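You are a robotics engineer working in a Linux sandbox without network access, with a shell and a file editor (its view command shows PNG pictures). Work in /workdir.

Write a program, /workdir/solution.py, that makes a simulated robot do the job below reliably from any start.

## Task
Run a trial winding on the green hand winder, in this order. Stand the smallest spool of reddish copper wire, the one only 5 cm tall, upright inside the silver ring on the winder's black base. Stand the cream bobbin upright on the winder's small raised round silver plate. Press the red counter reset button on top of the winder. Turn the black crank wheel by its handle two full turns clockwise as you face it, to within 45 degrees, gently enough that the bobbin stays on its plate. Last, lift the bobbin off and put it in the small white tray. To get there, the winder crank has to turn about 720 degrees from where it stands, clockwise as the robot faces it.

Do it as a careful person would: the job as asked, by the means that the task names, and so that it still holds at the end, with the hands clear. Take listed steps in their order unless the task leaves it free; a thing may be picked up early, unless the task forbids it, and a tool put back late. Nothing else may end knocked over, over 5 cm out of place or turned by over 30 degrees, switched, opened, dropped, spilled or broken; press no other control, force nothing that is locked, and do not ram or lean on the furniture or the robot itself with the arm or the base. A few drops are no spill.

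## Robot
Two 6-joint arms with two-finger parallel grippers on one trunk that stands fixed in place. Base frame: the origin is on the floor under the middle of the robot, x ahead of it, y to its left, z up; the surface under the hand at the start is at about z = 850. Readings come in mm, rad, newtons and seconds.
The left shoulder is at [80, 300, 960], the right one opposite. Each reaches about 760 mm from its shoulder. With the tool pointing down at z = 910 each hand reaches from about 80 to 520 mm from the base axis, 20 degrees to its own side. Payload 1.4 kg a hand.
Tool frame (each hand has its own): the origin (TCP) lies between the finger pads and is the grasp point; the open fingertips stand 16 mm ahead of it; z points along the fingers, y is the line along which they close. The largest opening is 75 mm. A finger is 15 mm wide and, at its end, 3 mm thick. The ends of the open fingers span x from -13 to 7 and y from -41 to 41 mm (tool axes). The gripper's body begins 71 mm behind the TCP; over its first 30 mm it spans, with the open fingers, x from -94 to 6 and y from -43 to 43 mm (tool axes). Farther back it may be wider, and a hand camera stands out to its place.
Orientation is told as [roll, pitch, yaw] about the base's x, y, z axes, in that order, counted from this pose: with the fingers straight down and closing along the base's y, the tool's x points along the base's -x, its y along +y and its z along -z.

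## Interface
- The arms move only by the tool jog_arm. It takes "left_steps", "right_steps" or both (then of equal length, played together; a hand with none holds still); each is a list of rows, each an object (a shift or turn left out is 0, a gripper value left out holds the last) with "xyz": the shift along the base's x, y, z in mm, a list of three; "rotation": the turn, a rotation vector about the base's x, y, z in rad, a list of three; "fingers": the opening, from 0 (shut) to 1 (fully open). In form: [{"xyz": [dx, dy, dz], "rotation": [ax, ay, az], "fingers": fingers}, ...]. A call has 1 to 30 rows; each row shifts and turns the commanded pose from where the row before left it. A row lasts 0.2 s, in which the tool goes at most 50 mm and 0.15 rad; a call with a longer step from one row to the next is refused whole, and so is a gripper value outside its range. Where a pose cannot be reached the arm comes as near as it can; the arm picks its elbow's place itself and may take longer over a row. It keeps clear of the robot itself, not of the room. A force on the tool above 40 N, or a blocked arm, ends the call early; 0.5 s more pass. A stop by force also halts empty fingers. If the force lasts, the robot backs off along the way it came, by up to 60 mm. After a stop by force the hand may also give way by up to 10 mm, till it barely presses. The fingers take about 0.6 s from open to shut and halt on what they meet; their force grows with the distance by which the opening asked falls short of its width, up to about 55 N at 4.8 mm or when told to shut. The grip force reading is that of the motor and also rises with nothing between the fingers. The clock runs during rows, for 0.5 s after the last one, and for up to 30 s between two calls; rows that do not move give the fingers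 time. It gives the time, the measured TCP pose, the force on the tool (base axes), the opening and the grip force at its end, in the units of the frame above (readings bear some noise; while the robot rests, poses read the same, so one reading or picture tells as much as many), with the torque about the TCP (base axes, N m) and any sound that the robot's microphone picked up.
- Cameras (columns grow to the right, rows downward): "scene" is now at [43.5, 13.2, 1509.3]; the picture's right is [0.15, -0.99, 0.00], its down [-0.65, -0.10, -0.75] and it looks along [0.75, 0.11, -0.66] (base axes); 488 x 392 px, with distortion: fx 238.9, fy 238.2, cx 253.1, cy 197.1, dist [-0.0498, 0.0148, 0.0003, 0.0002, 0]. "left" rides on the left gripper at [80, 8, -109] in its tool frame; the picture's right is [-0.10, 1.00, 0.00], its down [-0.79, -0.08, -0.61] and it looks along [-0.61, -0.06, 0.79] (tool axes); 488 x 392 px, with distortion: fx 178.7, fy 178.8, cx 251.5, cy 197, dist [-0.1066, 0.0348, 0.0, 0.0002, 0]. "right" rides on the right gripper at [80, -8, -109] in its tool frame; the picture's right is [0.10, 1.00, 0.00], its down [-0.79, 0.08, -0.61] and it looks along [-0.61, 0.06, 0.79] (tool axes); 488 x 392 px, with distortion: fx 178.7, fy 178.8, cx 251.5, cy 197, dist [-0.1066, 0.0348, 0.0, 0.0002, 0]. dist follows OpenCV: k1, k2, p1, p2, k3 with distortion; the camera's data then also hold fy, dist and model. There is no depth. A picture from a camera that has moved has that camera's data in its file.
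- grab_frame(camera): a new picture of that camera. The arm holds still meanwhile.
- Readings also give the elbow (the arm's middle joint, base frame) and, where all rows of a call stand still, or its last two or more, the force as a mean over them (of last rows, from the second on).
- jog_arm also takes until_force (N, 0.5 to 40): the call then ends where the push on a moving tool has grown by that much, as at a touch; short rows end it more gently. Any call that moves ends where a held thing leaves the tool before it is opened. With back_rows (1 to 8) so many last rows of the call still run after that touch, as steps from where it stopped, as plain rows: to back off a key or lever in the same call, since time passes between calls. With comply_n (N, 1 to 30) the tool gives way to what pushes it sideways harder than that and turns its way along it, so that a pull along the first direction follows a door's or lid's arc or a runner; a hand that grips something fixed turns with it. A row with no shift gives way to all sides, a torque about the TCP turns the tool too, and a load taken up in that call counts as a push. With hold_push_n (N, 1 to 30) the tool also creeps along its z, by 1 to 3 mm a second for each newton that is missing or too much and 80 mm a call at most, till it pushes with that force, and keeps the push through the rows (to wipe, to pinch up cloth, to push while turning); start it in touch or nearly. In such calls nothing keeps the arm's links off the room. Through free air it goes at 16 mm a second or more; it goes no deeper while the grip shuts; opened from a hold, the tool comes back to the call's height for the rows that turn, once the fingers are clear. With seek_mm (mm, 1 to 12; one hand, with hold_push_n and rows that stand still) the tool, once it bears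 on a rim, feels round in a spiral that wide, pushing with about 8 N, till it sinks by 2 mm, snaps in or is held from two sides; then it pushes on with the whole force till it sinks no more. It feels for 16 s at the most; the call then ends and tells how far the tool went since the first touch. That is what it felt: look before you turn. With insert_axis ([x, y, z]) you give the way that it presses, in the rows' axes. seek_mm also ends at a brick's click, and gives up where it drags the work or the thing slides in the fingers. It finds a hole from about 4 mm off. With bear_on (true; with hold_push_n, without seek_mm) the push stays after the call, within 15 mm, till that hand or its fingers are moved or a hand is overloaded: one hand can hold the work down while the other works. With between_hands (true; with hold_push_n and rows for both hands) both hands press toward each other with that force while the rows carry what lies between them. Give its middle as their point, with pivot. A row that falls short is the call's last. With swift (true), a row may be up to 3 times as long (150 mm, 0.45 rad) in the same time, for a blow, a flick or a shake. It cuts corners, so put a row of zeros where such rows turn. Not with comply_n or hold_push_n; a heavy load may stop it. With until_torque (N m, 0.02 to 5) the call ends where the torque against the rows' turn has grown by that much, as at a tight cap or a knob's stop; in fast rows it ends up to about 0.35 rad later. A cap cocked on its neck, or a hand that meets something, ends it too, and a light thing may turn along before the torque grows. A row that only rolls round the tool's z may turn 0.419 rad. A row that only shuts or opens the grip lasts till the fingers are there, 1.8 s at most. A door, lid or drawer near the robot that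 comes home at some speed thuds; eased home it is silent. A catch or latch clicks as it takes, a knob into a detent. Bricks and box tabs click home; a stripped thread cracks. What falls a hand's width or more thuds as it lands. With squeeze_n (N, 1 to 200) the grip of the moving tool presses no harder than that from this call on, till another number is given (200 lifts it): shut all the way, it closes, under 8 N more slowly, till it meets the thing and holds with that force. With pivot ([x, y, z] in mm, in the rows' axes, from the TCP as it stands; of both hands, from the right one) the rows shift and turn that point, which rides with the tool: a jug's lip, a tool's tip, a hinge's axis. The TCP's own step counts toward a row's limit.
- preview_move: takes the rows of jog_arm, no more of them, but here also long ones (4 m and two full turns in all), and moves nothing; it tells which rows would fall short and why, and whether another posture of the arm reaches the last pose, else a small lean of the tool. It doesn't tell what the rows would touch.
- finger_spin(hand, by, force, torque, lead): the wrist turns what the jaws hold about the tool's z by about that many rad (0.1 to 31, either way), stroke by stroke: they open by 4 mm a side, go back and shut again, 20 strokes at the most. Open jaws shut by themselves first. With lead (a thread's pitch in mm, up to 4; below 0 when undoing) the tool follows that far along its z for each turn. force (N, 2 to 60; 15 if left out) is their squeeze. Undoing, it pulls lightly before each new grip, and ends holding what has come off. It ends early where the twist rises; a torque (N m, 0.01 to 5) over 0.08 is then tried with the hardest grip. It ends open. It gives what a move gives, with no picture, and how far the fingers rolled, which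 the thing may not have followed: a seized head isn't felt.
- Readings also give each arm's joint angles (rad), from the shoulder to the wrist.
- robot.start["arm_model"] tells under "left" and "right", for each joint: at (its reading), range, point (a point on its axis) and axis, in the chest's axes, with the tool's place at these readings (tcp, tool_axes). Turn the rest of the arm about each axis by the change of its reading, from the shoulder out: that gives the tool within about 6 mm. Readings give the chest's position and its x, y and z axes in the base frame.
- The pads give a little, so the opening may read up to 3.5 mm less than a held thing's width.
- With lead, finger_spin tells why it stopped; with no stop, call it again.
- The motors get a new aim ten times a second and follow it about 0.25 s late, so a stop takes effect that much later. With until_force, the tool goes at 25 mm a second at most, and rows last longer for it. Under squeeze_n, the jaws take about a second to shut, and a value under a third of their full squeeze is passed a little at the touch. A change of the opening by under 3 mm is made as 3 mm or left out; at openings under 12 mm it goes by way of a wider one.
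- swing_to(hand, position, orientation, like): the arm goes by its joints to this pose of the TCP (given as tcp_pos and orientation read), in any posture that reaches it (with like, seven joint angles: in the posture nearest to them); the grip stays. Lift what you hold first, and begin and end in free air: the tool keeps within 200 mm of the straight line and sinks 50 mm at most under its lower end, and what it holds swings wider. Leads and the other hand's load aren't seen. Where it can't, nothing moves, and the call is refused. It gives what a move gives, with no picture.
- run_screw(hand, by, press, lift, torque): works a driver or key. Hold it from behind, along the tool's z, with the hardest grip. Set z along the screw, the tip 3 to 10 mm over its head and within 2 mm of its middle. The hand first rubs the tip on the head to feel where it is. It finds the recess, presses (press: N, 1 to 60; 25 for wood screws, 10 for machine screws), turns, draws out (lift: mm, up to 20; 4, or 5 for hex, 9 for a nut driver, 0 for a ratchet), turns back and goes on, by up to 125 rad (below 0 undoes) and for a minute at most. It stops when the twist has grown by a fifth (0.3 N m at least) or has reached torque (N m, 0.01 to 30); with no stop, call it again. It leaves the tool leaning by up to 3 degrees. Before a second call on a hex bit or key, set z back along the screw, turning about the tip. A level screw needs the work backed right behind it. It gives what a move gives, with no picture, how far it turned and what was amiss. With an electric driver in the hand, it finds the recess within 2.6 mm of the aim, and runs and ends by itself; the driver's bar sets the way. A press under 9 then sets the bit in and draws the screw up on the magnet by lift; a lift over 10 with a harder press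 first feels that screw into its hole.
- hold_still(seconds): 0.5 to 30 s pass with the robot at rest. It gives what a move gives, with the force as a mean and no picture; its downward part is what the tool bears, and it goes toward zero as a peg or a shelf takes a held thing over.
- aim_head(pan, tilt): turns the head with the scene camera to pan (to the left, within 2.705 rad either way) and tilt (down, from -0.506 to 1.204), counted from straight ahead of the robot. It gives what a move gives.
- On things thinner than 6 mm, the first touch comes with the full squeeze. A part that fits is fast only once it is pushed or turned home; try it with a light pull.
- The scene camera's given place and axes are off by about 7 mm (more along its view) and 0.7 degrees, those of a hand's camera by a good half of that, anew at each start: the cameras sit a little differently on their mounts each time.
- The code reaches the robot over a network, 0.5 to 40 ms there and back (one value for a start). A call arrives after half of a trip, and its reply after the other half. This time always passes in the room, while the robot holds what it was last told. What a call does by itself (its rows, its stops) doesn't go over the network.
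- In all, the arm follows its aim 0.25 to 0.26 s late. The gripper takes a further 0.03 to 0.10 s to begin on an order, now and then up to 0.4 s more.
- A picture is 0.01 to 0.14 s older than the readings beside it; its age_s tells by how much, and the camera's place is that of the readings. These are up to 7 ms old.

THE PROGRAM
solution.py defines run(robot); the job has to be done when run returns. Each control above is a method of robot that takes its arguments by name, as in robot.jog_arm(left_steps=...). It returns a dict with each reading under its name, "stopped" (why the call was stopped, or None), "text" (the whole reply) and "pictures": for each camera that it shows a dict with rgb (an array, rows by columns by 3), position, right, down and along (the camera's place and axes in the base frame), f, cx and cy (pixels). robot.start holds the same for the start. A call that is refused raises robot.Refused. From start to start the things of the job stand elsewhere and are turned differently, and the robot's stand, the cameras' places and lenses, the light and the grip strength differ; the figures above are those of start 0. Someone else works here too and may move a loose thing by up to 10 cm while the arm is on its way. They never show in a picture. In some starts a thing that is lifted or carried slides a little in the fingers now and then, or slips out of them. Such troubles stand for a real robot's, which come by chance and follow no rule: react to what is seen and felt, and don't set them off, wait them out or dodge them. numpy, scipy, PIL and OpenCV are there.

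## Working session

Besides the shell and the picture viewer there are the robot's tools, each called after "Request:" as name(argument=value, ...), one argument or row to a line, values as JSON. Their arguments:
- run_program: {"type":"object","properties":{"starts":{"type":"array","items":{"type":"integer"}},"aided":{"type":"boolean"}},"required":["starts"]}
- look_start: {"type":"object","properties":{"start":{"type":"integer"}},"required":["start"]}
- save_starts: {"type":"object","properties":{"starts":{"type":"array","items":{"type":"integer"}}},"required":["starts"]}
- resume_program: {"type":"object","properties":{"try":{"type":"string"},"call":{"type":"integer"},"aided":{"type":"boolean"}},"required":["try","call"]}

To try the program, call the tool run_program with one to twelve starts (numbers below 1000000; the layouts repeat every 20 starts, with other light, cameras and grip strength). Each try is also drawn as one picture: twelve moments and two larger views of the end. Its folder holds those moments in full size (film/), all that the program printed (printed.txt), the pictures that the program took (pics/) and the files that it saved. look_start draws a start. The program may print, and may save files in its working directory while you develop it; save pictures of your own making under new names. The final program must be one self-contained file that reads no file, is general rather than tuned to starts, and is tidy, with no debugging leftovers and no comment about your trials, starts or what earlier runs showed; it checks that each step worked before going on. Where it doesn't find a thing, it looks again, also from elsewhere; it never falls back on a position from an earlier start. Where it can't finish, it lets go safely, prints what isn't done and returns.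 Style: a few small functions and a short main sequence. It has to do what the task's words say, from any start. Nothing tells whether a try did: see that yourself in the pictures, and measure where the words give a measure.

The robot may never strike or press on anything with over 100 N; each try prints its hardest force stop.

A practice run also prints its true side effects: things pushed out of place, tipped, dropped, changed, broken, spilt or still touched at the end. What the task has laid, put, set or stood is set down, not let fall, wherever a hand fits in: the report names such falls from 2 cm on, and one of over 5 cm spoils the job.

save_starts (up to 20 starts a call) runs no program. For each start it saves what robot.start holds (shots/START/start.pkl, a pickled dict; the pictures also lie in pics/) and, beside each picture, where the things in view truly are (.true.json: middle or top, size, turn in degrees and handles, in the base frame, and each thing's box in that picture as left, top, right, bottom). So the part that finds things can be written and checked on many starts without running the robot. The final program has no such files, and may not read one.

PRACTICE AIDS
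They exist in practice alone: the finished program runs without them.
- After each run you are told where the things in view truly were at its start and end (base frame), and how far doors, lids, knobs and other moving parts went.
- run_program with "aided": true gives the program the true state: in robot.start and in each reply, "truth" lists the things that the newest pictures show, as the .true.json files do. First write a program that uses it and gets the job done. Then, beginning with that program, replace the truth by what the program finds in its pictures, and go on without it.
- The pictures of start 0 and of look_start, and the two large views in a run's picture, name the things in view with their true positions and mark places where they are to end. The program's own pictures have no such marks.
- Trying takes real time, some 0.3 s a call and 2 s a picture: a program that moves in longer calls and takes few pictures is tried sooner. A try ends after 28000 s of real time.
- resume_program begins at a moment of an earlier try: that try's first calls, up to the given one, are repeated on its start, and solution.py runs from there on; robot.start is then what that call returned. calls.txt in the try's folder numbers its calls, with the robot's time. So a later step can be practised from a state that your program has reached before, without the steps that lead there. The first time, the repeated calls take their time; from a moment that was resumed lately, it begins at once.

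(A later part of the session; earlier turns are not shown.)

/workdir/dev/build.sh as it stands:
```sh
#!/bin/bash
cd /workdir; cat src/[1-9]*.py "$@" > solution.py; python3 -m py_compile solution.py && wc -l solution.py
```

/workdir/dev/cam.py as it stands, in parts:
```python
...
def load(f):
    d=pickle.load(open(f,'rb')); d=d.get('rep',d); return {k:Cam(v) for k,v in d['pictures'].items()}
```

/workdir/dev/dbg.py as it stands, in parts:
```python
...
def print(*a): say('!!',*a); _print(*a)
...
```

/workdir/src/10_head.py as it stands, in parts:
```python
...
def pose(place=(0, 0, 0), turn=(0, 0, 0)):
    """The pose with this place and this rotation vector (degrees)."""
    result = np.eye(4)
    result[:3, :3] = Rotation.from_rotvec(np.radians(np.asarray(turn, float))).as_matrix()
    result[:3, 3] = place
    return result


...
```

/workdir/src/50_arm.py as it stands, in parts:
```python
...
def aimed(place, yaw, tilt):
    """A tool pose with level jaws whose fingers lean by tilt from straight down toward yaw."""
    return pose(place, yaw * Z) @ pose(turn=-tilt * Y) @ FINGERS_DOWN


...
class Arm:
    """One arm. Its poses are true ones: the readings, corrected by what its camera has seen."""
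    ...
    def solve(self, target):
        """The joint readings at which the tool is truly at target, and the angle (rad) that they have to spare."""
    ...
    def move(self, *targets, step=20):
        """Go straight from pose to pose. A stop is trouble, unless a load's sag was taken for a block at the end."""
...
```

Request:
run_program(
  starts=[23,73,75,77,79,80,81,84,86,87,88],
)

```text
start 23: the simulator could not run this start; take another

start 73: the program ran to its end; ended at 546 s after 284 calls; force stops 0; side effects: none; picture: runs/037_start73/film.png
truly, at the start (base frame, mm): copper wire spool middle [506.0, -305.0, 875.0], turned -116.0 degrees; spool stand top [690.0, -85.0, 862.0], turned -90.0 degrees; coil bobbin middle [469.0, 7.0, 872.0], turned 112.0 degrees; winder plate top [680.0, 80.0, 912.0], turned -90.0 degrees; winder crank middle [572.0, 244.0, 945.0], turned to 0.0 degrees (shut 0.0, open 360.0); counting tray middle [441.0, -128.0, 867.0], turned 178.0 degrees; bobbins drawer middle [499.0, -600.0, 708.0], slid to 0.0 (shut 0.0, open 390.0); damp stator middle [500.0, -729.0, 886.0], turned -90.0 degrees; winding card middle [460.0, 560.0, 850.0], its own corners [[350.0, 626.0, 850.0], [360.0, 479.0, 850.0], [570.0, 494.0, 850.0], [560.0, 641.0, 850.0]], 100% lying open; winding spindle middle [680.0, 80.0, 908.0], turned to 0.0 degrees (shut 0.0, open 360.0); wedges drawer middle [499.0, -600.0, 573.0], slid to 0.0 (shut 0.0, open 390.0); stator middle [500.0, -879.0, 886.0], turned -90.0 degrees
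truly, at the end (base frame, mm): copper wire spool middle [691.0, -83.0, 887.0], turned -95.0 degrees; spool stand top [690.0, -85.0, 862.0], turned -90.0 degrees; coil bobbin middle [440.0, -125.0, 877.0], turned 12.0 degrees; winder plate top [680.0, 80.0, 912.0], turned -128.0 degrees; winder crank middle [572.0, 244.0, 945.0], turned to 715.3 degrees (shut 0.0, open 360.0); counting tray middle [441.0, -128.0, 867.0], turned 178.0 degrees; winding card middle [460.0, 560.0, 850.0], its own corners [[350.0, 626.0, 850.0], [360.0, 479.0, 850.0], [570.0, 494.0, 850.0], [560.0, 641.0, 850.0]], 100% lying open; damp stator middle [500.0, -729.0, 886.0], turned -90.0 degrees; bobbins drawer middle [499.0, -600.0, 708.0], slid to 0.0 (shut 0.0, open 390.0)
truly, parts that move: winder crank turns from 0 (shut) to 360 (open) degrees: 0 at the start, 0 to 715.3 on the way, 715.3 at the end; bobbins drawer slides from 0 (shut) to 390 (open) mm: 0 at the start, 0 to 0 on the way, 0 at the end; winding spindle turns from 0 (shut) to 360 (open) degrees: 0 at the start, 0 to 5722.1 on the way, 5722.1 at the end; wedges drawer slides from 0 (shut) to 390 (open) mm: 0 at the start, 0 to 0 on the way, 0 at the end; counter reset button slides from 0 (shut) to 4 (open) mm: -0 at the start, -0 to 3.5 on the way, -0 at the end
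Trouble: the bobbin is not where it was

start 75: the program ran to its end; ended at 463 s after 270 calls; force stops 0; side effects: none; picture: runs/037_start75/film.png
truly, at the start (base frame, mm): copper wire spool middle [582.0, -393.0, 875.0], turned 100.0 degrees; spool stand top [740.0, -235.0, 862.0], turned -90.0 degrees; coil bobbin middle [519.0, -84.0, 872.0], turned -18.0 degrees; winder plate top [730.0, -70.0, 912.0], turned -90.0 degrees; winder crank middle [622.0, 94.0, 945.0], turned to 0.0 degrees (shut 0.0, open 360.0); counting tray middle [435.0, -312.0, 867.0], turned 9.0 degrees; winding card middle [510.0, 410.0, 850.0], its own corners [[400.0, 476.0, 850.0], [410.0, 329.0, 850.0], [620.0, 344.0, 850.0], [610.0, 491.0, 850.0]], 100% lying open; bobbins drawer middle [549.0, -750.0, 708.0], slid to 0.0 (shut 0.0, open 390.0); damp stator middle [550.0, -876.0, 886.0], turned -90.0 degrees; wedges drawer middle [549.0, -750.0, 573.0], slid to 0.0 (shut 0.0, open 390.0)
truly, at the end (base frame, mm): copper wire spool middle [742.0, -233.0, 887.0], turned 109.0 degrees; spool stand top [740.0, -235.0, 862.0], turned -90.0 degrees; coil bobbin middle [438.0, -309.0, 877.0], turned -104.0 degrees; winder plate top [730.0, -70.0, 912.0], turned -110.0 degrees; winder crank middle [622.0, 94.0, 945.0], turned to 717.5 degrees (shut 0.0, open 360.0); counting tray middle [435.0, -312.0, 867.0], turned 9.0 degrees; winding card middle [510.0, 410.0, 850.0], its own corners [[400.0, 476.0, 850.0], [410.0, 329.0, 850.0], [620.0, 344.0, 850.0], [610.0, 491.0, 850.0]], 100% lying open
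truly, parts that move: winder crank turns from 0 (shut) to 360 (open) degrees: 0 at the start, 0 to 717.5 on the way, 717.5 at the end; bobbins drawer slides from 0 (shut) to 390 (open) mm: 0 at the start, 0 to 0 on the way, 0 at the end; wedges drawer slides from 0 (shut) to 390 (open) mm: 0 at the start, 0 to 0 on the way, 0 at the end; winding spindle turns from 0 (shut) to 360 (open) degrees: 0 at the start, 0 to 5739.9 on the way, 5739.8 at the end; counter reset button slides from 0 (shut) to 4 (open) mm: -0 at the start, -0 to 3.5 on the way, -0 at the end

start 77: the program ran to its end; ended at 476 s after 264 calls; force stops 0; side effects: none; picture: runs/037_start77/film.png
truly, at the start (base frame, mm): copper wire spool middle [448.0, -180.0, 875.0], turned -105.0 degrees; spool stand top [690.0, -135.0, 862.0], turned -90.0 degrees; coil bobbin middle [434.0, 104.0, 872.0], turned -70.0 degrees; winder plate top [680.0, 30.0, 912.0], turned -90.0 degrees; counter reset button middle [650.0, 145.0, 1047.0], slid to -0.0 (shut 0.0, open 4.0); winder crank middle [572.0, 194.0, 945.0], turned to 0.0 degrees (shut 0.0, open 360.0); counting tray middle [377.0, -42.0, 867.0], turned -141.0 degrees; winding card middle [460.0, 510.0, 850.0], its own corners [[350.0, 576.0, 850.0], [360.0, 429.0, 850.0], [570.0, 444.0, 850.0], [560.0, 591.0, 850.0]], 100% lying open; damp stator middle [500.0, -606.0, 886.0], turned -90.0 degrees; winding spindle middle [680.0, 30.0, 908.0], turned to 0.0 degrees (shut 0.0, open 360.0); bobbins drawer middle [499.0, -650.0, 708.0], slid to 0.0 (shut 0.0, open 390.0)
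truly, at the end (base frame, mm): copper wire spool middle [692.0, -135.0, 887.0], turned -108.0 degrees; spool stand top [690.0, -135.0, 862.0], turned -90.0 degrees; coil bobbin middle [385.0, -41.0, 877.0], turned -138.0 degrees; winder plate top [680.0, 30.0, 912.0], turned -118.0 degrees; counter reset button middle [650.0, 145.0, 1047.0], slid to -0.0 (shut 0.0, open 4.0); winder crank middle [572.0, 194.0, 945.0], turned to 716.5 degrees (shut 0.0, open 360.0); counting tray middle [377.0, -42.0, 867.0], turned -141.0 degrees; winding card middle [460.0, 510.0, 850.0], its own corners [[350.0, 576.0, 850.0], [360.0, 429.0, 850.0], [570.0, 444.0, 850.0], [560.0, 591.0, 850.0]], 100% lying open; damp stator middle [500.0, -606.0, 886.0], turned -90.0 degrees; stator middle [500.0, -756.0, 886.0], turned -90.0 degrees; bobbins drawer middle [499.0, -650.0, 708.0], slid to 0.0 (shut 0.0, open 390.0)
truly, parts that move: counter reset button slides from 0 (shut) to 4 (open) mm: -0 at the start, -0 to 3.5 on the way, -0 at the end; winder crank turns from 0 (shut) to 360 (open) degrees: 0 at the start, 0 to 716.5 on the way, 716.5 at the end; winding spindle turns from 0 (shut) to 360 (open) degrees: 0 at the start, 0 to 5732.4 on the way, 5731.9 at the end; bobbins drawer slides from 0 (shut) to 390 (open) mm: 0 at the start, 0 to 0 on the way, 0 at the end

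start 79: the program ran to its end; ended at 562 s after 314 calls; force stops 0; side effects: none; picture: runs/037_start79/film.png
truly, at the start (base frame, mm): copper wire spool middle [550.0, -301.0, 875.0], turned 176.0 degrees; spool stand top [690.0, -135.0, 862.0], turned -90.0 degrees; coil bobbin middle [394.0, -36.0, 872.0], turned -97.0 degrees; winder plate top [680.0, 30.0, 912.0], turned -90.0 degrees; counter reset button middle [650.0, 145.0, 1047.0], slid to -0.0 (shut 0.0, open 4.0); winder crank middle [572.0, 194.0, 945.0], turned to 0.0 degrees (shut 0.0, open 360.0); counting tray middle [394.0, -238.0, 867.0], turned 127.0 degrees; winding card middle [460.0, 510.0, 850.0], its own corners [[350.0, 576.0, 850.0], [360.0, 429.0, 850.0], [570.0, 444.0, 850.0], [560.0, 591.0, 850.0]], 100% lying open; bobbins drawer middle [499.0, -650.0, 708.0], slid to 0.0 (shut 0.0, open 390.0); damp stator middle [500.0, -762.0, 886.0], turned -90.0 degrees; wedges drawer middle [499.0, -650.0, 573.0], slid to 0.0 (shut 0.0, open 390.0); winding spindle middle [680.0, 30.0, 908.0], turned to 0.0 degrees (shut 0.0, open 360.0); stator middle [500.0, -912.0, 886.0], turned -90.0 degrees
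truly, at the end (base frame, mm): copper wire spool middle [693.0, -133.0, 887.0], turned 163.0 degrees; spool stand top [690.0, -135.0, 862.0], turned -90.0 degrees; coil bobbin middle [395.0, -239.0, 877.0], turned 146.0 degrees; winder plate top [680.0, 30.0, 912.0], turned -99.0 degrees; counter reset button middle [650.0, 145.0, 1047.0], slid to -0.0 (shut 0.0, open 4.0); winder crank middle [572.0, 194.0, 945.0], turned to 718.9 degrees (shut 0.0, open 360.0); counting tray middle [394.0, -238.0, 867.0], turned 127.0 degrees; winding card middle [460.0, 510.0, 850.0], its own corners [[350.0, 576.0, 850.0], [360.0, 429.0, 850.0], [570.0, 444.0, 850.0], [560.0, 591.0, 850.0]], 100% lying open; damp stator middle [500.0, -762.0, 886.0], turned -90.0 degrees; bobbins drawer middle [499.0, -650.0, 708.0], slid to 0.0 (shut 0.0, open 390.0)
truly, parts that move: counter reset button slides from 0 (shut) to 4 (open) mm: -0 at the start, -0 to 3.5 on the way, -0 at the end; winder crank turns from 0 (shut) to 360 (open) degrees: 0 at the start, -0.1 to 718.9 on the way, 718.9 at the end; bobbins drawer slides from 0 (shut) to 390 (open) mm: 0 at the start, 0 to 0 on the way, 0 at the end; wedges drawer slides from 0 (shut) to 390 (open) mm: 0 at the start, 0 to 0 on the way, 0 at the end; winding spindle turns from 0 (shut) to 360 (open) degrees: 0 at the start, -0.7 to 5751.4 on the way, 5751.4 at the end
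Trouble: stopped in row 5 (right hand): the held thing left the tool; the commanded pose is now the measured one
Trouble: stopped in row 5 (right hand): the held thing left the tool; the commanded pose is now the measured one

start 80: the program ran to its end; ended at 478 s after 275 calls; force stops 0; side effects: none; picture: runs/037_start80/film.png
truly, at the start (base frame, mm): copper wire spool middle [556.0, -139.0, 875.0], turned -79.0 degrees; spool stand top [740.0, -235.0, 862.0], turned -90.0 degrees; coil bobbin middle [526.0, -12.0, 872.0], turned -2.0 degrees; winder plate top [730.0, -70.0, 912.0], turned -90.0 degrees; winder crank middle [622.0, 94.0, 945.0], turned to 0.0 degrees (shut 0.0, open 360.0); counting tray middle [423.0, -143.0, 867.0], turned 88.0 degrees; winding card middle [510.0, 410.0, 850.0], its own corners [[400.0, 476.0, 850.0], [410.0, 329.0, 850.0], [620.0, 344.0, 850.0], [610.0, 491.0, 850.0]], 100% lying open; damp stator middle [550.0, -643.0, 886.0], turned -90.0 degrees; winding spindle middle [730.0, -70.0, 908.0], turned to 0.0 degrees (shut 0.0, open 360.0)
truly, at the end (base frame, mm): copper wire spool middle [742.0, -236.0, 887.0], turned -124.0 degrees; spool stand top [740.0, -235.0, 862.0], turned -90.0 degrees; coil bobbin middle [427.0, -139.0, 877.0], turned -80.0 degrees; winder plate top [730.0, -70.0, 912.0], turned -147.0 degrees; winder crank middle [622.0, 94.0, 946.0], turned to 712.9 degrees (shut 0.0, open 360.0); counting tray middle [423.0, -143.0, 867.0], turned 88.0 degrees; winding card middle [510.0, 410.0, 850.0], its own corners [[400.0, 476.0, 850.0], [410.0, 329.0, 850.0], [620.0, 344.0, 850.0], [610.0, 491.0, 850.0]], 100% lying open; damp stator middle [550.0, -643.0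, 886.0], turned -90.0 degrees; stator middle [550.0, -793.0, 886.0], turned -90.0 degrees
truly, parts that move: winder crank turns from 0 (shut) to 360 (open) degrees: 0 at the start, 0 to 712.9 on the way, 712.9 at the end; winding spindle turns from 0 (shut) to 360 (open) degrees: 0 at the start, -0.2 to 5703.4 on the way, 5703.3 at the end; counter reset button slides from 0 (shut) to 4 (open) mm: -0 at the start, -0 to 3.5 on the way, -0 at the end

start 81: the program ran to its end; ended at 428 s after 254 calls; force stops 0; side effects: none; picture: runs/037_start81/film.png
truly, at the start (base frame, mm): copper wire spool middle [523.0, -299.0, 875.0], turned 26.0 degrees; spool stand top [690.0, -285.0, 862.0], turned -90.0 degrees; coil bobbin middle [501.0, -165.0, 872.0], turned 121.0 degrees; winder plate top [680.0, -120.0, 912.0], turned -90.0 degrees; winder crank middle [572.0, 44.0, 945.0], turned to 0.0 degrees (shut 0.0, open 360.0); counting tray middle [349.0, -147.0, 867.0], turned 93.0 degrees; winding card middle [460.0, 360.0, 850.0], its own corners [[350.0, 426.0, 850.0], [360.0, 279.0, 850.0], [570.0, 294.0, 850.0], [560.0, 441.0, 850.0]], 100% lying open; damp stator middle [500.0, -812.0, 886.0], turned -90.0 degrees; bobbins drawer middle [499.0, -800.0, 708.0], slid to 0.0 (shut 0.0, open 390.0); wedges drawer middle [499.0, -800.0, 573.0], slid to 0.0 (shut 0.0, open 390.0); stator middle [500.0, -962.0, 886.0], turned -90.0 degrees
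truly, at the end (base frame, mm): copper wire spool middle [692.0, -283.0, 887.0], turned 27.0 degrees; spool stand top [690.0, -285.0, 862.0], turned -90.0 degrees; coil bobbin middle [353.0, -143.0, 877.0], turned 77.0 degrees; winder plate top [680.0, -120.0, 912.0], turned -113.0 degrees; winder crank middle [572.0, 44.0, 945.0], turned to 717.1 degrees (shut 0.0, open 360.0); counting tray middle [349.0, -147.0, 867.0], turned 93.0 degrees; winding card middle [460.0, 360.0, 850.0], its own corners [[350.0, 426.0, 850.0], [360.0, 279.0, 850.0], [570.0, 294.0, 850.0], [560.0, 441.0, 850.0]], 100% lying open; damp stator middle [500.0, -812.0, 886.0], turned -90.0 degrees
truly, parts that move: winder crank turns from 0 (shut) to 360 (open) degrees: 0 at the start, -0.1 to 717.1 on the way, 717.1 at the end; bobbins drawer slides from 0 (shut) to 390 (open) mm: 0 at the start, 0 to 0 on the way, 0 at the end; wedges drawer slides from 0 (shut) to 390 (open) mm: 0 at the start, 0 to 0 on the way, 0 at the end; drying oven start button slides from 0 (shut) to 4 (open) mm: -0 at the start, -0 to -0 on the way, -0 at the end; drying oven switch turns from 0 (shut) to 90 (open) degrees: 0 at the start, 0 to 0 on the way, 0 at the end; winding spindle turns from 0 (shut) to 360 (open) degrees: 0 at the start, -0.8 to 5737.1 on the way, 5737.1 at the end; counter reset button slides from 0 (shut) to 4 (open) mm: -0 at the start, -0 to 1 on the way, -0 at the end

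start 84: the program ran to its end; ended at 463 s after 261 calls; force stops 0; side effects: none; picture: runs/037_start84/film.png
truly, at the start (base frame, mm): copper wire spool middle [521.0, -249.0, 875.0], turned 105.0 degrees; spool stand top [690.0, -185.0, 862.0], turned -90.0 degrees; coil bobbin middle [514.0, -95.0, 872.0], turned -109.0 degrees; winder plate top [680.0, -20.0, 912.0], turned -90.0 degrees; counter reset button middle [650.0, 95.0, 1047.0], slid to -0.0 (shut 0.0, open 4.0); winder crank middle [572.0, 144.0, 945.0], turned to 0.0 degrees (shut 0.0, open 360.0); counting tray middle [361.0, -159.0, 867.0], turned -91.0 degrees; winding card middle [460.0, 460.0, 850.0], its own corners [[350.0, 526.0, 850.0], [360.0, 379.0, 850.0], [570.0, 394.0, 850.0], [560.0, 541.0, 850.0]], 100% lying open; winding spindle middle [680.0, -20.0, 908.0], turned to 0.0 degrees (shut 0.0, open 360.0); bobbins drawer middle [499.0, -700.0, 708.0], slid to 0.0 (shut 0.0, open 390.0)
truly, at the end (base frame, mm): copper wire spool middle [693.0, -184.0, 887.0], turned 111.0 degrees; spool stand top [690.0, -185.0, 862.0], turned -90.0 degrees; coil bobbin middle [370.0, -155.0, 877.0], turned 132.0 degrees; winder plate top [680.0, -20.0, 912.0], turned -129.0 degrees; counter reset button middle [650.0, 95.0, 1047.0], slid to -0.0 (shut 0.0, open 4.0); winder crank middle [572.0, 144.0, 946.0], turned to 715.1 degrees (shut 0.0, open 360.0); counting tray middle [361.0, -159.0, 867.0], turned -91.0 degrees; winding card middle [460.0, 460.0, 850.0], its own corners [[350.0, 526.0, 850.0], [360.0, 379.0, 850.0], [570.0, 394.0, 850.0], [560.0, 541.0, 850.0]], 100% lying open; damp stator middle [465.0, -750.0, 886.0], turned -90.0 degrees; bobbins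 drawer middle [499.0, -700.0, 708.0], slid to 0.0 (shut 0.0, open 390.0)
truly, parts that move: counter reset button slides from 0 (shut) to 4 (open) mm: -0 at the start, -0 to 3.5 on the way, -0 at the end; winder crank turns from 0 (shut) to 360 (open) degrees: 0 at the start, 0 to 715.1 on the way, 715.1 at the end; winding spindle turns from 0 (shut) to 360 (open) degrees: 0 at the start, 0 to 5720.6 on the way, 5720.6 at the end; bobbins drawer slides from 0 (shut) to 390 (open) mm: 0 at the start, 0 to 0 on the way, 0 at the end

start 86: the program ran to its end; ended at 481 s after 279 calls; force stops 0; side effects: none; picture: runs/037_start86/film.png
truly, at the start (base frame, mm): copper wire spool middle [538.0, -212.0, 875.0], turned -108.0 degrees; spool stand top [690.0, -185.0, 862.0], turned -90.0 degrees; coil bobbin middle [419.0, 84.0, 872.0], turned 72.0 degrees; winder plate top [680.0, -20.0, 912.0], turned -90.0 degrees; winder crank middle [572.0, 144.0, 945.0], turned to 0.0 degrees (shut 0.0, open 360.0); counting tray middle [374.0, -62.0, 867.0], turned 110.0 degrees; winding card middle [460.0, 460.0, 850.0], its own corners [[350.0, 526.0, 850.0], [360.0, 379.0, 850.0], [570.0, 394.0, 850.0], [560.0, 541.0, 850.0]], 100% lying open; damp stator middle [500.0, -649.0, 886.0], turned -90.0 degrees; winding spindle middle [680.0, -20.0, 908.0], turned to 0.0 degrees (shut 0.0, open 360.0)
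truly, at the end (base frame, mm): copper wire spool middle [691.0, -185.0, 887.0], turned -107.0 degrees; spool stand top [690.0, -185.0, 862.0], turned -90.0 degrees; coil bobbin middle [376.0, -62.0, 877.0], turned 41.0 degrees; winder plate top [680.0, -20.0, 912.0], turned -123.0 degrees; winder crank middle [572.0, 144.0, 945.0], turned to 715.8 degrees (shut 0.0, open 360.0); counting tray middle [374.0, -62.0, 867.0], turned 110.0 degrees; winding card middle [460.0, 460.0, 850.0], its own corners [[350.0, 526.0, 850.0], [360.0, 379.0, 850.0], [570.0, 394.0, 850.0], [560.0, 541.0, 850.0]], 100% lying open; damp stator middle [500.0, -649.0, 886.0], turned -90.0 degrees; stator middle [500.0, -799.0, 886.0], turned -90.0 degrees; bobbins drawer middle [499.0, -700.0, 708.0], slid to 0.0 (shut 0.0, open 390.0)
truly, parts that move: winder crank turns from 0 (shut) to 360 (open) degrees: 0 at the start, 0 to 715.8 on the way, 715.8 at the end; winding spindle turns from 0 (shut) to 360 (open) degrees: 0 at the start, 0 to 5726.6 on the way, 5726.6 at the end; bobbins drawer slides from 0 (shut) to 390 (open) mm: 0 at the start, 0 to 0 on the way, 0 at the end; counter reset button slides from 0 (shut) to 4 (open) mm: -0 at the start, -0 to 3.5 on the way, -0 at the end
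Trouble: the right hand doesn't get to [671. -15. 960.]

start 87: the program ran to its end; ended at 493 s after 264 calls; force stops 0; side effects: none; picture: runs/037_start87/film.png
truly, at the start (base frame, mm): copper wire spool middle [496.0, -293.0, 875.0], turned 5.0 degrees; spool stand top [690.0, -135.0, 862.0], turned -90.0 degrees; coil bobbin middle [464.0, -22.0, 872.0], turned 87.0 degrees; winder plate top [680.0, 30.0, 912.0], turned -90.0 degrees; winder crank middle [572.0, 194.0, 945.0], turned to 0.0 degrees (shut 0.0, open 360.0); counting tray middle [387.0, -174.0, 867.0], turned 87.0 degrees; winding card middle [460.0, 510.0, 850.0], its own corners [[350.0, 576.0, 850.0], [360.0, 429.0, 850.0], [570.0, 444.0, 850.0], [560.0, 591.0, 850.0]], 100% lying open; bobbins drawer middle [499.0, -650.0, 708.0], slid to 0.0 (shut 0.0, open 390.0); damp stator middle [500.0, -752.0, 886.0], turned -90.0 degrees; wedges drawer middle [499.0, -650.0, 573.0], slid to 0.0 (shut 0.0, open 390.0); winding spindle middle [680.0, 30.0, 908.0], turned to 0.0 degrees (shut 0.0, open 360.0); stator middle [500.0, -902.0, 886.0], turned -90.0 degrees
truly, at the end (base frame, mm): copper wire spool middle [692.0, -133.0, 887.0], turned 18.0 degrees; spool stand top [690.0, -135.0, 862.0], turned -90.0 degrees; coil bobbin middle [394.0, -175.0, 877.0], turned 61.0 degrees; winder plate top [680.0, 30.0, 912.0], turned -111.0 degrees; winder crank middle [572.0, 194.0, 945.0], turned to 717.4 degrees (shut 0.0, open 360.0); counting tray middle [387.0, -174.0, 867.0], turned 87.0 degrees; winding card middle [460.0, 510.0, 850.0], its own corners [[350.0, 576.0, 850.0], [360.0, 429.0, 850.0], [570.0, 444.0, 850.0], [560.0, 591.0, 850.0]], 100%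 lying open; damp stator middle [500.0, -752.0, 886.0], turned -90.0 degrees; bobbins drawer middle [499.0, -650.0, 708.0], slid to 0.0 (shut 0.0, open 390.0)
truly, parts that move: winder crank turns from 0 (shut) to 360 (open) degrees: 0 at the start, 0 to 717.4 on the way, 717.4 at the end; bobbins drawer slides from 0 (shut) to 390 (open) mm: 0 at the start, 0 to 0 on the way, 0 at the end; wedges drawer slides from 0 (shut) to 390 (open) mm: 0 at the start, 0 to 0 on the way, 0 at the end; winding spindle turns from 0 (shut) to 360 (open) degrees: 0 at the start, 0 to 5739 on the way, 5739 at the end; counter reset button slides from 0 (shut) to 4 (open) mm: -0 at the start, -0 to 3.5 on the way, -0 at the end

start 88: the program ran to its end; ended at 463 s after 268 calls; force stops 0; side effects: none; picture: runs/037_start88/film.png
truly, at the start (base frame, mm): copper wire spool middle [591.0, -224.0, 875.0], turned 49.0 degrees; spool stand top [740.0, -185.0, 862.0], turned -90.0 degrees; coil bobbin middle [556.0, 46.0, 872.0], turned 24.0 degrees; winder plate top [730.0, -20.0, 912.0], turned -90.0 degrees; winder crank middle [622.0, 144.0, 945.0], turned to 0.0 degrees (shut 0.0, open 360.0); counting tray middle [426.0, -196.0, 867.0], turned -113.0 degrees; winding card middle [510.0, 460.0, 850.0], its own corners [[400.0, 526.0, 850.0], [410.0, 379.0, 850.0], [620.0, 394.0, 850.0], [610.0, 541.0, 850.0]], 100% lying open
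truly, at the end (base frame, mm): copper wire spool middle [741.0, -185.0, 887.0], turned 27.0 degrees; spool stand top [740.0, -185.0, 862.0], turned -90.0 degrees; coil bobbin middle [430.0, -199.0, 877.0], turned -79.0 degrees; winder plate top [730.0, -20.0, 912.0], turned -135.0 degrees; winder crank middle [622.0, 144.0, 946.0], turned to 714.3 degrees (shut 0.0, open 360.0); counting tray middle [426.0, -196.0, 867.0], turned -113.0 degrees; winding card middle [510.0, 460.0, 850.0], its own corners [[400.0, 526.0, 850.0], [410.0, 379.0, 850.0], [620.0, 394.0, 850.0], [610.0, 541.0, 850.0]], 100% lying open; damp stator middle [550.0, -681.0, 886.0], turned -90.0 degrees; bobbins drawer middle [549.0, -700.0, 708.0], slid to 0.0 (shut 0.0, open 390.0)
truly, parts that move: winder crank turns from 0 (shut) to 360 (open) degrees: 0 at the start, 0 to 714.3 on the way, 714.3 at the end; bobbins drawer slides from 0 (shut) to 390 (open) mm: 0 at the start, 0 to 0 on the way, 0 at the end; winding spindle turns from 0 (shut) to 360 (open) degrees: 0 at the start, 0 to 5714.7 on the way, 5714.7 at the end; counter reset button slides from 0 (shut) to 4 (open) mm: -0 at the start, -0 to 3.5 on the way, -0 at the end
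```

```bash
cd /workdir; cp solution.py dev/clean_037.py; ls runs/037_start81/pics | grep png | tr '\n' ' '; echo; sed -n 78,125p runs/037_start81/calls.txt | tr '\n' ';'; echo; ls runs/037_start86/pics | grep png | tr '\n' ' '; echo;  sed -n 45,110p runs/037_start86/calls.txt | tr '\n' ';'
```

```text
000_left.png 000_right.png 000_scene.png 006_scene.png 010_right.png 013_right.png 015_right.png 020_scene.png 022_right.png 026_right.png 029_right.png 035_right.png 039_right.png 042_right.png 045_right.png 053_right.png 058_scene.png 060_right.png 064_right.png 067_right.png 073_right.png 077_right.png 080_right.png 083_right.png 091_right.png 096_right.png 100_right.png 103_right.png 107_right.png 110_right.png 113_right.png 117_right.png 124_right.png 126_right.png 134_left.png 137_left.png 139_left.png 144_left.png 147_left.png 243_right.png 245_right.png 250_scene.png 252_right.png 255_right.png 258_right.png 263_right.png 268_right.png 271_right.png 273_right.png 276_right.png 278_right.png 285_right.png 290_right.png 
78 117.0 s jog_arm;79 121.1 s jog_arm;80 122.1 s hold_still;81 122.1 s grab_frame;82 123.8 s jog_arm;83 124.8 s hold_still;84 124.9 s grab_frame;85 126.9 s jog_arm;86 127.9 s hold_still;87 128.0 s grab_frame;88 129.6 s jog_arm;89 130.6 s hold_still;90 130.7 s grab_frame;91 132.3 s jog_arm;92 133.3 s hold_still;93 133.4 s grab_frame;94 135.0 s jog_arm;95 136.0 s hold_still;96 136.1 s grab_frame;97 137.7 s jog_arm;98 138.8 s hold_still;99 138.8 s grab_frame;100 140.8 s jog_arm;101 142.1 s jog_arm;102 143.3 s jog_arm;103 147.7 s jog_arm;104 148.7 s hold_still;105 148.7 s grab_frame;106 150.4 s hold_still;107 150.5 s grab_frame;108 157.4 s jog_arm;109 158.3 s jog_arm;110 165.1 s jog_arm;111 167.9 s jog_arm;112 168.9 s hold_still;113 169.0 s grab_frame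;114 170.3 s jog_arm;115 171.4 s hold_still;116 171.4 s grab_frame;117 172.7 s hold_still;118 172.7 s grab_frame;119 173.8 s jog_arm;120 178.4 s jog_arm;121 179.4 s hold_still;122 179.5 s grab_frame;123 181.7 s jog_arm;124 182.7 s hold_still;125 182.7 s grab_frame;
000_left.png 000_right.png 000_scene.png 006_scene.png 011_right.png 015_right.png 017_right.png 022_scene.png 024_right.png 027_right.png 031_right.png 037_right.png 041_right.png 044_right.png 047_right.png 055_right.png 060_scene.png 062_right.png 065_right.png 069_right.png 075_right.png 079_right.png 092_scene.png 094_right.png 099_right.png 107_right.png 111_right.png 119_right.png 127_left.png 130_left.png 132_left.png 137_left.png 141_left.png 144_left.png 147_left.png 150_left.png 154_left.png 157_left.png 166_right.png 168_right.png 175_left.png 179_left.png 270_right.png 272_right.png 276_scene.png 278_right.png 281_right.png 284_right.png 289_right.png 294_right.png 297_right.png 299_right.png 302_right.png 304_right.png 311_right.png 315_right.png 
45 67.9 s hold_still;46 68.0 s grab_frame;47 78.1 s jog_arm;48 79.1 s aim_head;49 80.1 s hold_still;50 80.2 s grab_frame;51 81.4 s hold_still;52 81.4 s grab_frame;53 84.1 s jog_arm;54 85.2 s hold_still;55 85.2 s grab_frame;56 87.1 s jog_arm;57 88.1 s hold_still;58 88.1 s grab_frame;59 90.6 s jog_arm;60 92.0 s jog_arm;61 93.5 s jog_arm;62 94.5 s hold_still;63 94.6 s grab_frame;64 101.9 s jog_arm;65 102.9 s hold_still;66 103.0 s grab_frame;67 104.9 s jog_arm;68 105.6 s jog_arm;69 106.5 s jog_arm;70 107.3 s jog_arm;71 108.2 s jog_arm;72 110.8 s hold_still;73 117.4 s jog_arm;74 120.0 s jog_arm;75 121.0 s aim_head;76 122.0 s hold_still;77 122.1 s grab_frame;78 123.4 s hold_still;79 123.4 s grab_frame;80 130.4 s jog_arm;81 132.8 s jog_arm;82 133.8 s hold_still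;83 133.8 s grab_frame;84 135.6 s jog_arm;85 136.3 s jog_arm;86 137.3 s jog_arm;87 138.2 s jog_arm;88 139.0 s jog_arm;89 140.0 s hold_still;90 140.1 s grab_frame;91 141.4 s jog_arm;92 142.3 s jog_arm;93 143.3 s hold_still;94 143.4 s grab_frame;95 145.7 s jog_arm;96 146.5 s jog_arm;97 147.2 s jog_arm;98 148.2 s jog_arm;99 150.7 s jog_arm;100 151.8 s hold_still;101 151.8 s grab_frame;102 158.9 s jog_arm;103 160.3 s jog_arm;104 166.9 s jog_arm;105 168.2 s jog_arm;106 169.2 s hold_still;107 169.3 s grab_frame;108 170.7 s jog_arm;109 171.7 s hold_still;110 171.7 s grab_frame;
```

View /workdir/runs/037_start86/film.png

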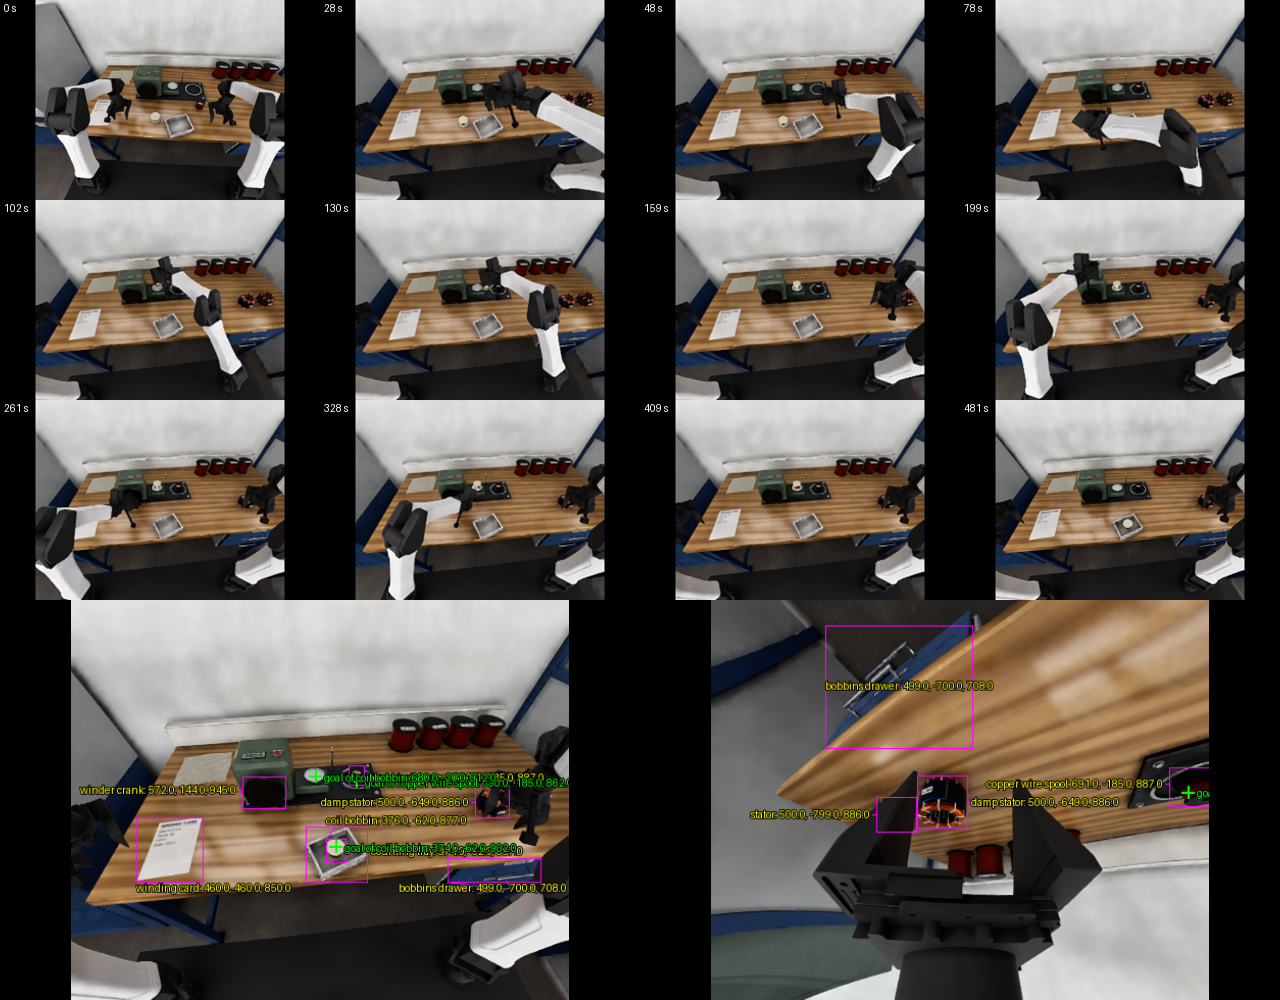

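```bash
cd /workdir; cat > solution.py <<'E'
import numpy as np
def show(tag, rep):
    print(tag, [(t['name'], t.get('now')) for t in rep.get('truth') or [] if 'button' in t['name']], rep.get('heard'), rep.get('right_force'), rep.get('right_tcp_pos'))
def run(robot):
    show('start', robot.start)
    show('right', robot.grab_frame(camera='right'))
    robot.aim_head(pan=0.05, tilt=0.6)
    show('scene', robot.grab_frame(camera='scene'))
    # bring the left camera round to see the button from the side
    rows=[{"xyz":[5,-5,5],"rotation":[0,0,-0.05]}]*30
    robot.jog_arm(left_steps=rows)
    robot.jog_arm(left_steps=[{"xyz":[2,-2,0],"rotation":[-0.012,-0.01,0]}]*30)
    show('left', robot.grab_frame(camera='left'))
    show('end', robot.hold_still(seconds=0.5))
E
```

```text
(no output)
```

Request:
resume_program(
  try="037_start81",
  call=97,
  aided=true,
)

```text
start 81: the program ran to its end; ended at 150 s after 7 calls; force stops 0; side effects: winder reset is still touched; picture: runs/038_start81/film.png
truly, at the start (base frame, mm): copper wire spool middle [523.0, -299.0, 875.0], turned 26.0 degrees; spool stand top [690.0, -285.0, 862.0], turned -90.0 degrees; coil bobbin middle [501.0, -165.0, 872.0], turned 121.0 degrees; winder plate top [680.0, -120.0, 912.0], turned -90.0 degrees; winder crank middle [572.0, 44.0, 945.0], turned to 0.0 degrees (shut 0.0, open 360.0); counting tray middle [349.0, -147.0, 867.0], turned 93.0 degrees; winding card middle [460.0, 360.0, 850.0], its own corners [[350.0, 426.0, 850.0], [360.0, 279.0, 850.0], [570.0, 294.0, 850.0], [560.0, 441.0, 850.0]], 100% lying open; damp stator middle [500.0, -812.0, 886.0], turned -90.0 degrees; bobbins drawer middle [499.0, -800.0, 708.0], slid to 0.0 (shut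 0.0, open 390.0); wedges drawer middle [499.0, -800.0, 573.0], slid to 0.0 (shut 0.0, open 390.0); stator middle [500.0, -962.0, 886.0], turned -90.0 degrees
truly, at the end (base frame, mm): copper wire spool middle [692.0, -283.0, 887.0], turned 27.0 degrees; spool stand top [690.0, -285.0, 862.0], turned -90.0 degrees; coil bobbin middle [684.0, -119.0, 934.0], turned 136.0 degrees; winder crank middle [572.0, 44.0, 945.0], turned to -0.1 degrees (shut 0.0, open 360.0); counting tray middle [349.0, -147.0, 867.0], turned 93.0 degrees; winding card middle [460.0, 360.0, 850.0], its own corners [[350.0, 426.0, 850.0], [360.0, 279.0, 850.0], [570.0, 294.0, 850.0], [560.0, 441.0, 850.0]], 100% lying open
truly, parts that move: winder crank turns from 0 (shut) to 360 (open) degrees: 0 at the start, -0.1 to 0 on the way, -0.1 at the end; bobbins drawer slides from 0 (shut) to 390 (open) mm: 0 at the start, 0 to 0 on the way, 0 at the end; wedges drawer slides from 0 (shut) to 390 (open) mm: 0 at the start, 0 to 0 on the way, 0 at the end; drying oven start button slides from 0 (shut) to 4 (open) mm: -0 at the start, -0 to -0 on the way, -0 at the end; drying oven switch turns from 0 (shut) to 90 (open) degrees: 0 at the start, 0 to 0 on the way, 0 at the end; winding spindle turns from 0 (shut) to 360 (open) degrees: 0 at the start, -0.8 to 0 on the way, -0.8 at the end
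start [('drying oven start button', -0.0)] None [1.0, -0.3, 6.9] [646.6, -9.8, 1049.3]
right [('drying oven start button', -0.0)] None None None
scene [] None None None
left [] None None None
end [] None [-3.2, -2.1, 4.9] [647.0, -10.7, 1049.2]
```

```bash
cd /workdir; ls runs/038_start81/pics; python3 - <<'E'
from PIL import Image
import glob
fs=['runs/037_start81/pics/%s_right.png'%n for n in ('100','103','107','110','113','117')]+sorted(glob.glob('runs/038_start81/pics/*.png'))[-2:]
W=Image.new('RGB',(4*400,2*320))
for i,f in enumerate(fs):
    im=Image.open(f).convert('RGB')
    if i<6: im=im.crop((200,110,300,190))
    W.paste(im.resize((400,320),Image.LANCZOS),(400*(i%4),320*(i//4)))
W.save('dev/a.png'); print(fs)
E
grep -l "SOUND" runs/0[23]*_start*/log.txt | wc -l; grep -h -B1 -A8 "== press_button" runs/02*_start61/log.txt | head -0; grep -h -A22 "== press_button" runs/029_start61/log.txt | cut -c1-150
```

```text
117_right.json
117_right.png
119_scene.json
119_scene.png
123_left.json
123_left.png
['runs/037_start81/pics/100_right.png', 'runs/037_start81/pics/103_right.png', 'runs/037_start81/pics/107_right.png', 'runs/037_start81/pics/110_right.png', 'runs/037_start81/pics/113_right.png', 'runs/037_start81/pics/117_right.png', 'runs/038_start81/pics/119_scene.png', 'runs/038_start81/pics/123_left.png']
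81
[77 109s] == press_button
[82 126s] mount left True [-3.7 -2.3  1.1]
[85 128s] look left 0.42 tool [ 401.5   40.4 1068.3] [-33.6  56.    4.9] corr [ 0.5  7.8 -7.7] [ 5.  -0.4 -1.6]
[87 130s] look left 0.45 tool [ 401.5   40.3 1068.3] [-33.5  56.    4.9] corr [-0.  -0.2  0. ] [-0. -0.  0.]
[91 141s] look left 0.57 tool [ 637.4    0.7 1096.7] [-27.8  76.    0. ] corr [-0.9 -0.1 -0.6] [-0.1 -0.  -0.2]
[94 144s] look left 0.53 tool [ 641.5   -0.6 1069.9] [-27.   74.1  -0.5] corr [ 2.9 -1.8 -0.4] [-0.1  0.5  0.2]
[99 149s] look left 0.53 tool [ 641.9   -0.6 1060.6] [-27.2  78.1  -0. ] corr [ 0.3 -0.4 -0. ] [-0.1  0.1  0.1]
[102 152s] look left 0.55 tool [ 640.7    0.6 1060.7] [-27.2  77.   -0.3] corr [-0.1  0.4  0.6] [-0.1  0.   0.3]
[103 153s] SOUND heard: click 'click'
[105 154s] look left 0.53 tool [ 640.5    0.3 1058.9] [-27.5  77.    0. ] corr [1.5 2.2 0.6] [ 0.  -0.2  0. ]
[108 157s] look left 0.52 tool [ 640.3    0.9 1058.4] [-27.1  76.5  -0.1] corr [-0.1  0.6  0.5] [-0.1  0.1  0.3]
[111 160s] look left 0.52 tool [ 640.5    0.3 1058.5] [-27.3  76.7   0.1] corr [-0.1 -0.1  0.7] [ 0.1 -0.1  0. ]
[114 162s] look left 0.53 tool [ 640.9   -0.2 1058.6] [-27.5  77.    0.2] corr [ 0.3 -0.1  1.1] [ 0.  -0.3 -0.2]
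[117 167s] == read_crank
[123 184s] look right 0.35 tool [ 539.9 -154.5 1011.9] [69.  62.4 -0.1] corr [ 1.6 -4.9  2.1] [ 0.1 -0.1 -0.6]
[123 184s]    crank -0.5 {'centre': [572.0, 44.0, 945.0], 'now': -0.0, 'n': 123}
[125 186s] look right 0.37 tool [ 540.4 -154.6 1011.4] [69.1 62.4 -0.2] corr [ 0.5 -0.1 -0.5] [ 0.  -0.1  0.1]
[125 186s]    see bobbin 0.58 127 shift [-0.1 -0.3 -0.1] lean 0.2 err [-1.7 -1.   0.7] tilt 0 (n125)
[125 186s] == wind 719.5039580208775
[132 206s] look left 0.45 tool [498.8  -6.6 990.5] [-0.8 48.1  0.7] corr [-1.2 -0.6 -1.5] [ 0.4  0.1 -0.3]
[135 209s] look left 0.42 tool [515.6  -3.9 964.2] [-0.6 48.3  0.3] corr [-1.3 -2.1 -0. ] [ 0.  -0.  -0.3]
[141 222s]    stroke -0 -> 60: 53 [ 3.8 -3.4 -0.6]
[147 234s]    stroke 53 -> 113: 112 [-4.   4.1  0.8]
```

View /workdir/dev/a.png

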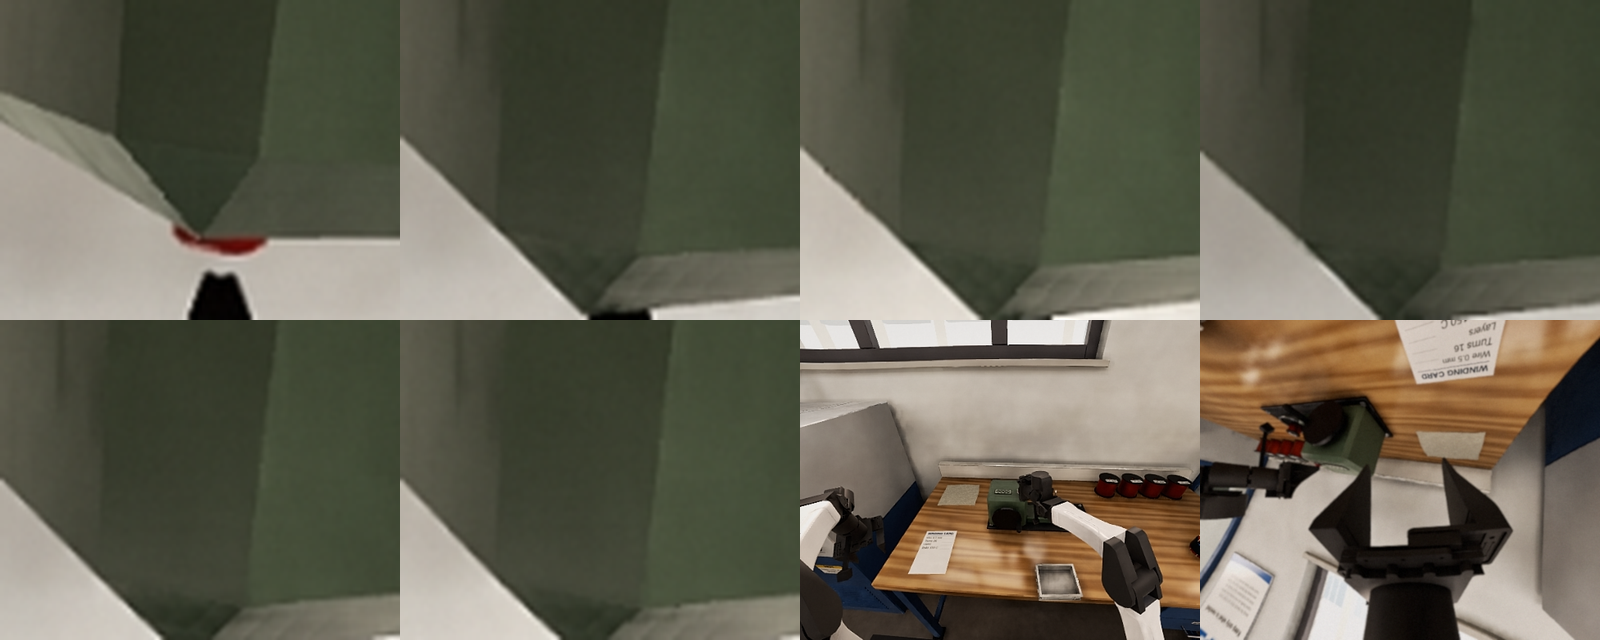

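```bash
cd /workdir; cat > dev/bt.py <<'E'
def run(robot):
    import pickle
    if 'arm_model' not in robot.start:
        robot.start['arm_model']=pickle.load(open('/workdir/shots/1/start.pkl','rb'))['arm_model']
    arm=Arm(robot,'left')
    for place,yaw,tilt in (((520,200,1230),-50,50),((600,130,1200),-62,60),((610,110,1180),-65,70)):
        arm.move(pose(60*Z)@arm.tool, aimed(place,yaw,tilt))
        rep=robot.grab_frame(camera='left')
        print(place,[(t['name'],t.get('now')) for t in rep.get('truth') or [] if 'button' in t['name']])
E
dev/build.sh dev/bt.py
```

```text
1479 solution.py
```

Request:
resume_program(
  try="037_start81",
  call=98,
  aided=true,
)

```text
start 81: the program crashed; ended at 139 s after 0 calls; force stops 0; side effects: winder reset is still touched; picture: runs/039_start81/film.png
truly, at the start (base frame, mm): copper wire spool middle [523.0, -299.0, 875.0], turned 26.0 degrees; spool stand top [690.0, -285.0, 862.0], turned -90.0 degrees; coil bobbin middle [501.0, -165.0, 872.0], turned 121.0 degrees; winder plate top [680.0, -120.0, 912.0], turned -90.0 degrees; winder crank middle [572.0, 44.0, 945.0], turned to 0.0 degrees (shut 0.0, open 360.0); counting tray middle [349.0, -147.0, 867.0], turned 93.0 degrees; winding card middle [460.0, 360.0, 850.0], its own corners [[350.0, 426.0, 850.0], [360.0, 279.0, 850.0], [570.0, 294.0, 850.0], [560.0, 441.0, 850.0]], 100% lying open; damp stator middle [500.0, -812.0, 886.0], turned -90.0 degrees; bobbins drawer middle [499.0, -800.0, 708.0], slid to 0.0 (shut 0.0, open 390.0); wedges drawer middle [499.0, -800.0, 573.0], slid to 0.0 (shut 0.0, open 390.0); stator middle [500.0, -962.0, 886.0], turned -90.0 degrees
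truly, at the end (base frame, mm): coil bobbin middle [684.0, -119.0, 934.0], turned 136.0 degrees; winder crank middle [572.0, 44.0, 945.0], turned to -0.1 degrees (shut 0.0, open 360.0); counting tray middle [349.0, -147.0, 867.0], turned 93.0 degrees; winding card middle [460.0, 360.0, 850.0], its own corners [[350.0, 426.0, 850.0], [360.0, 279.0, 850.0], [570.0, 294.0, 850.0], [560.0, 441.0, 850.0]], 100% lying open; drying oven start button middle [413.0, 880.0, 1010.0], slid to -0.0 (shut 0.0, open 4.0); oven dial middle [405.0, 880.0, 1120.0], turned to 0.0 degrees (shut 0.0, open 120.0); drying oven switch middle [405.0, 880.0, 870.0], turned to 0.0 degrees (shut 0.0, open 90.0)
truly, parts that move: winder crank turns from 0 (shut) to 360 (open) degrees: 0 at the start, -0.1 to 0 on the way, -0.1 at the end; bobbins drawer slides from 0 (shut) to 390 (open) mm: 0 at the start, 0 to 0 on the way, 0 at the end; wedges drawer slides from 0 (shut) to 390 (open) mm: 0 at the start, 0 to 0 on the way, 0 at the end; drying oven start button slides from 0 (shut) to 4 (open) mm: -0 at the start, -0 to -0 on the way, -0 at the end; oven dial turns from 0 (shut) to 120 (open) degrees: 0 at the start, 0 to 0 on the way, 0 at the end; drying oven switch turns from 0 (shut) to 90 (open) degrees: 0 at the start, 0 to 0 on the way, 0 at the end
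Traceback (most recent call last):
  File "solution.py", line 1477, in run
    arm.move(pose(60*Z)@arm.tool, aimed(place,yaw,tilt))
    ~~~~~~~~^^^^^^^^^^^^^^^^^^^^^^^^^^^^^^^^^^^^^^^^^^^^
  File "solution.py", line 682, in move
    stopped = self.follow([frame for a, b in zip(ends, targets) for frame in between(a, b, step)])
  File "solution.py", line 668, in follow
    raise Trouble(f"the {self.side} hand can't reach {target[:3, 3].round()}")
<run_path>.Trouble: the left hand can't reach [ 478.  263. 1197.]
```

```bash
cd /workdir; cat > dev/bt.py <<'E'
def run(robot):
    arm=Arm(robot,'left')
    for place,yaw,tilt in (((450,300,1130),-20,60),((560,150,1160),-40,75),((600,110,1170),-45,70)):
        arm.move(aimed(place,yaw,tilt))
        rep=robot.grab_frame(camera='left')
        print(place,[(t['name'],t.get('now')) for t in rep.get('truth') or [] if 'button' in t['name']])
E
dev/build.sh dev/bt.py; python3 - <<'E'
import pickle,runpy,types
g=runpy.run_path('/workdir/solution.py')
r=types.SimpleNamespace(start=pickle.load(open('/workdir/shots/1/start.pkl','rb')))
arm=g['Arm'](r,'left'); last=g['rest_pose'](arm)
for place,yaw,tilt in (((450,300,1130),-20,60),((560,150,1160),-40,75),((600,110,1170),-45,70)):
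    t=g['aimed'](place,yaw,tilt); print(min(arm.solve(f)[1] for f in g['between'](last,t,20))); last=t
E
```

```text
1476 solution.py
1.0007486020506935
0.9701807430717035
0.37077050636799386
```

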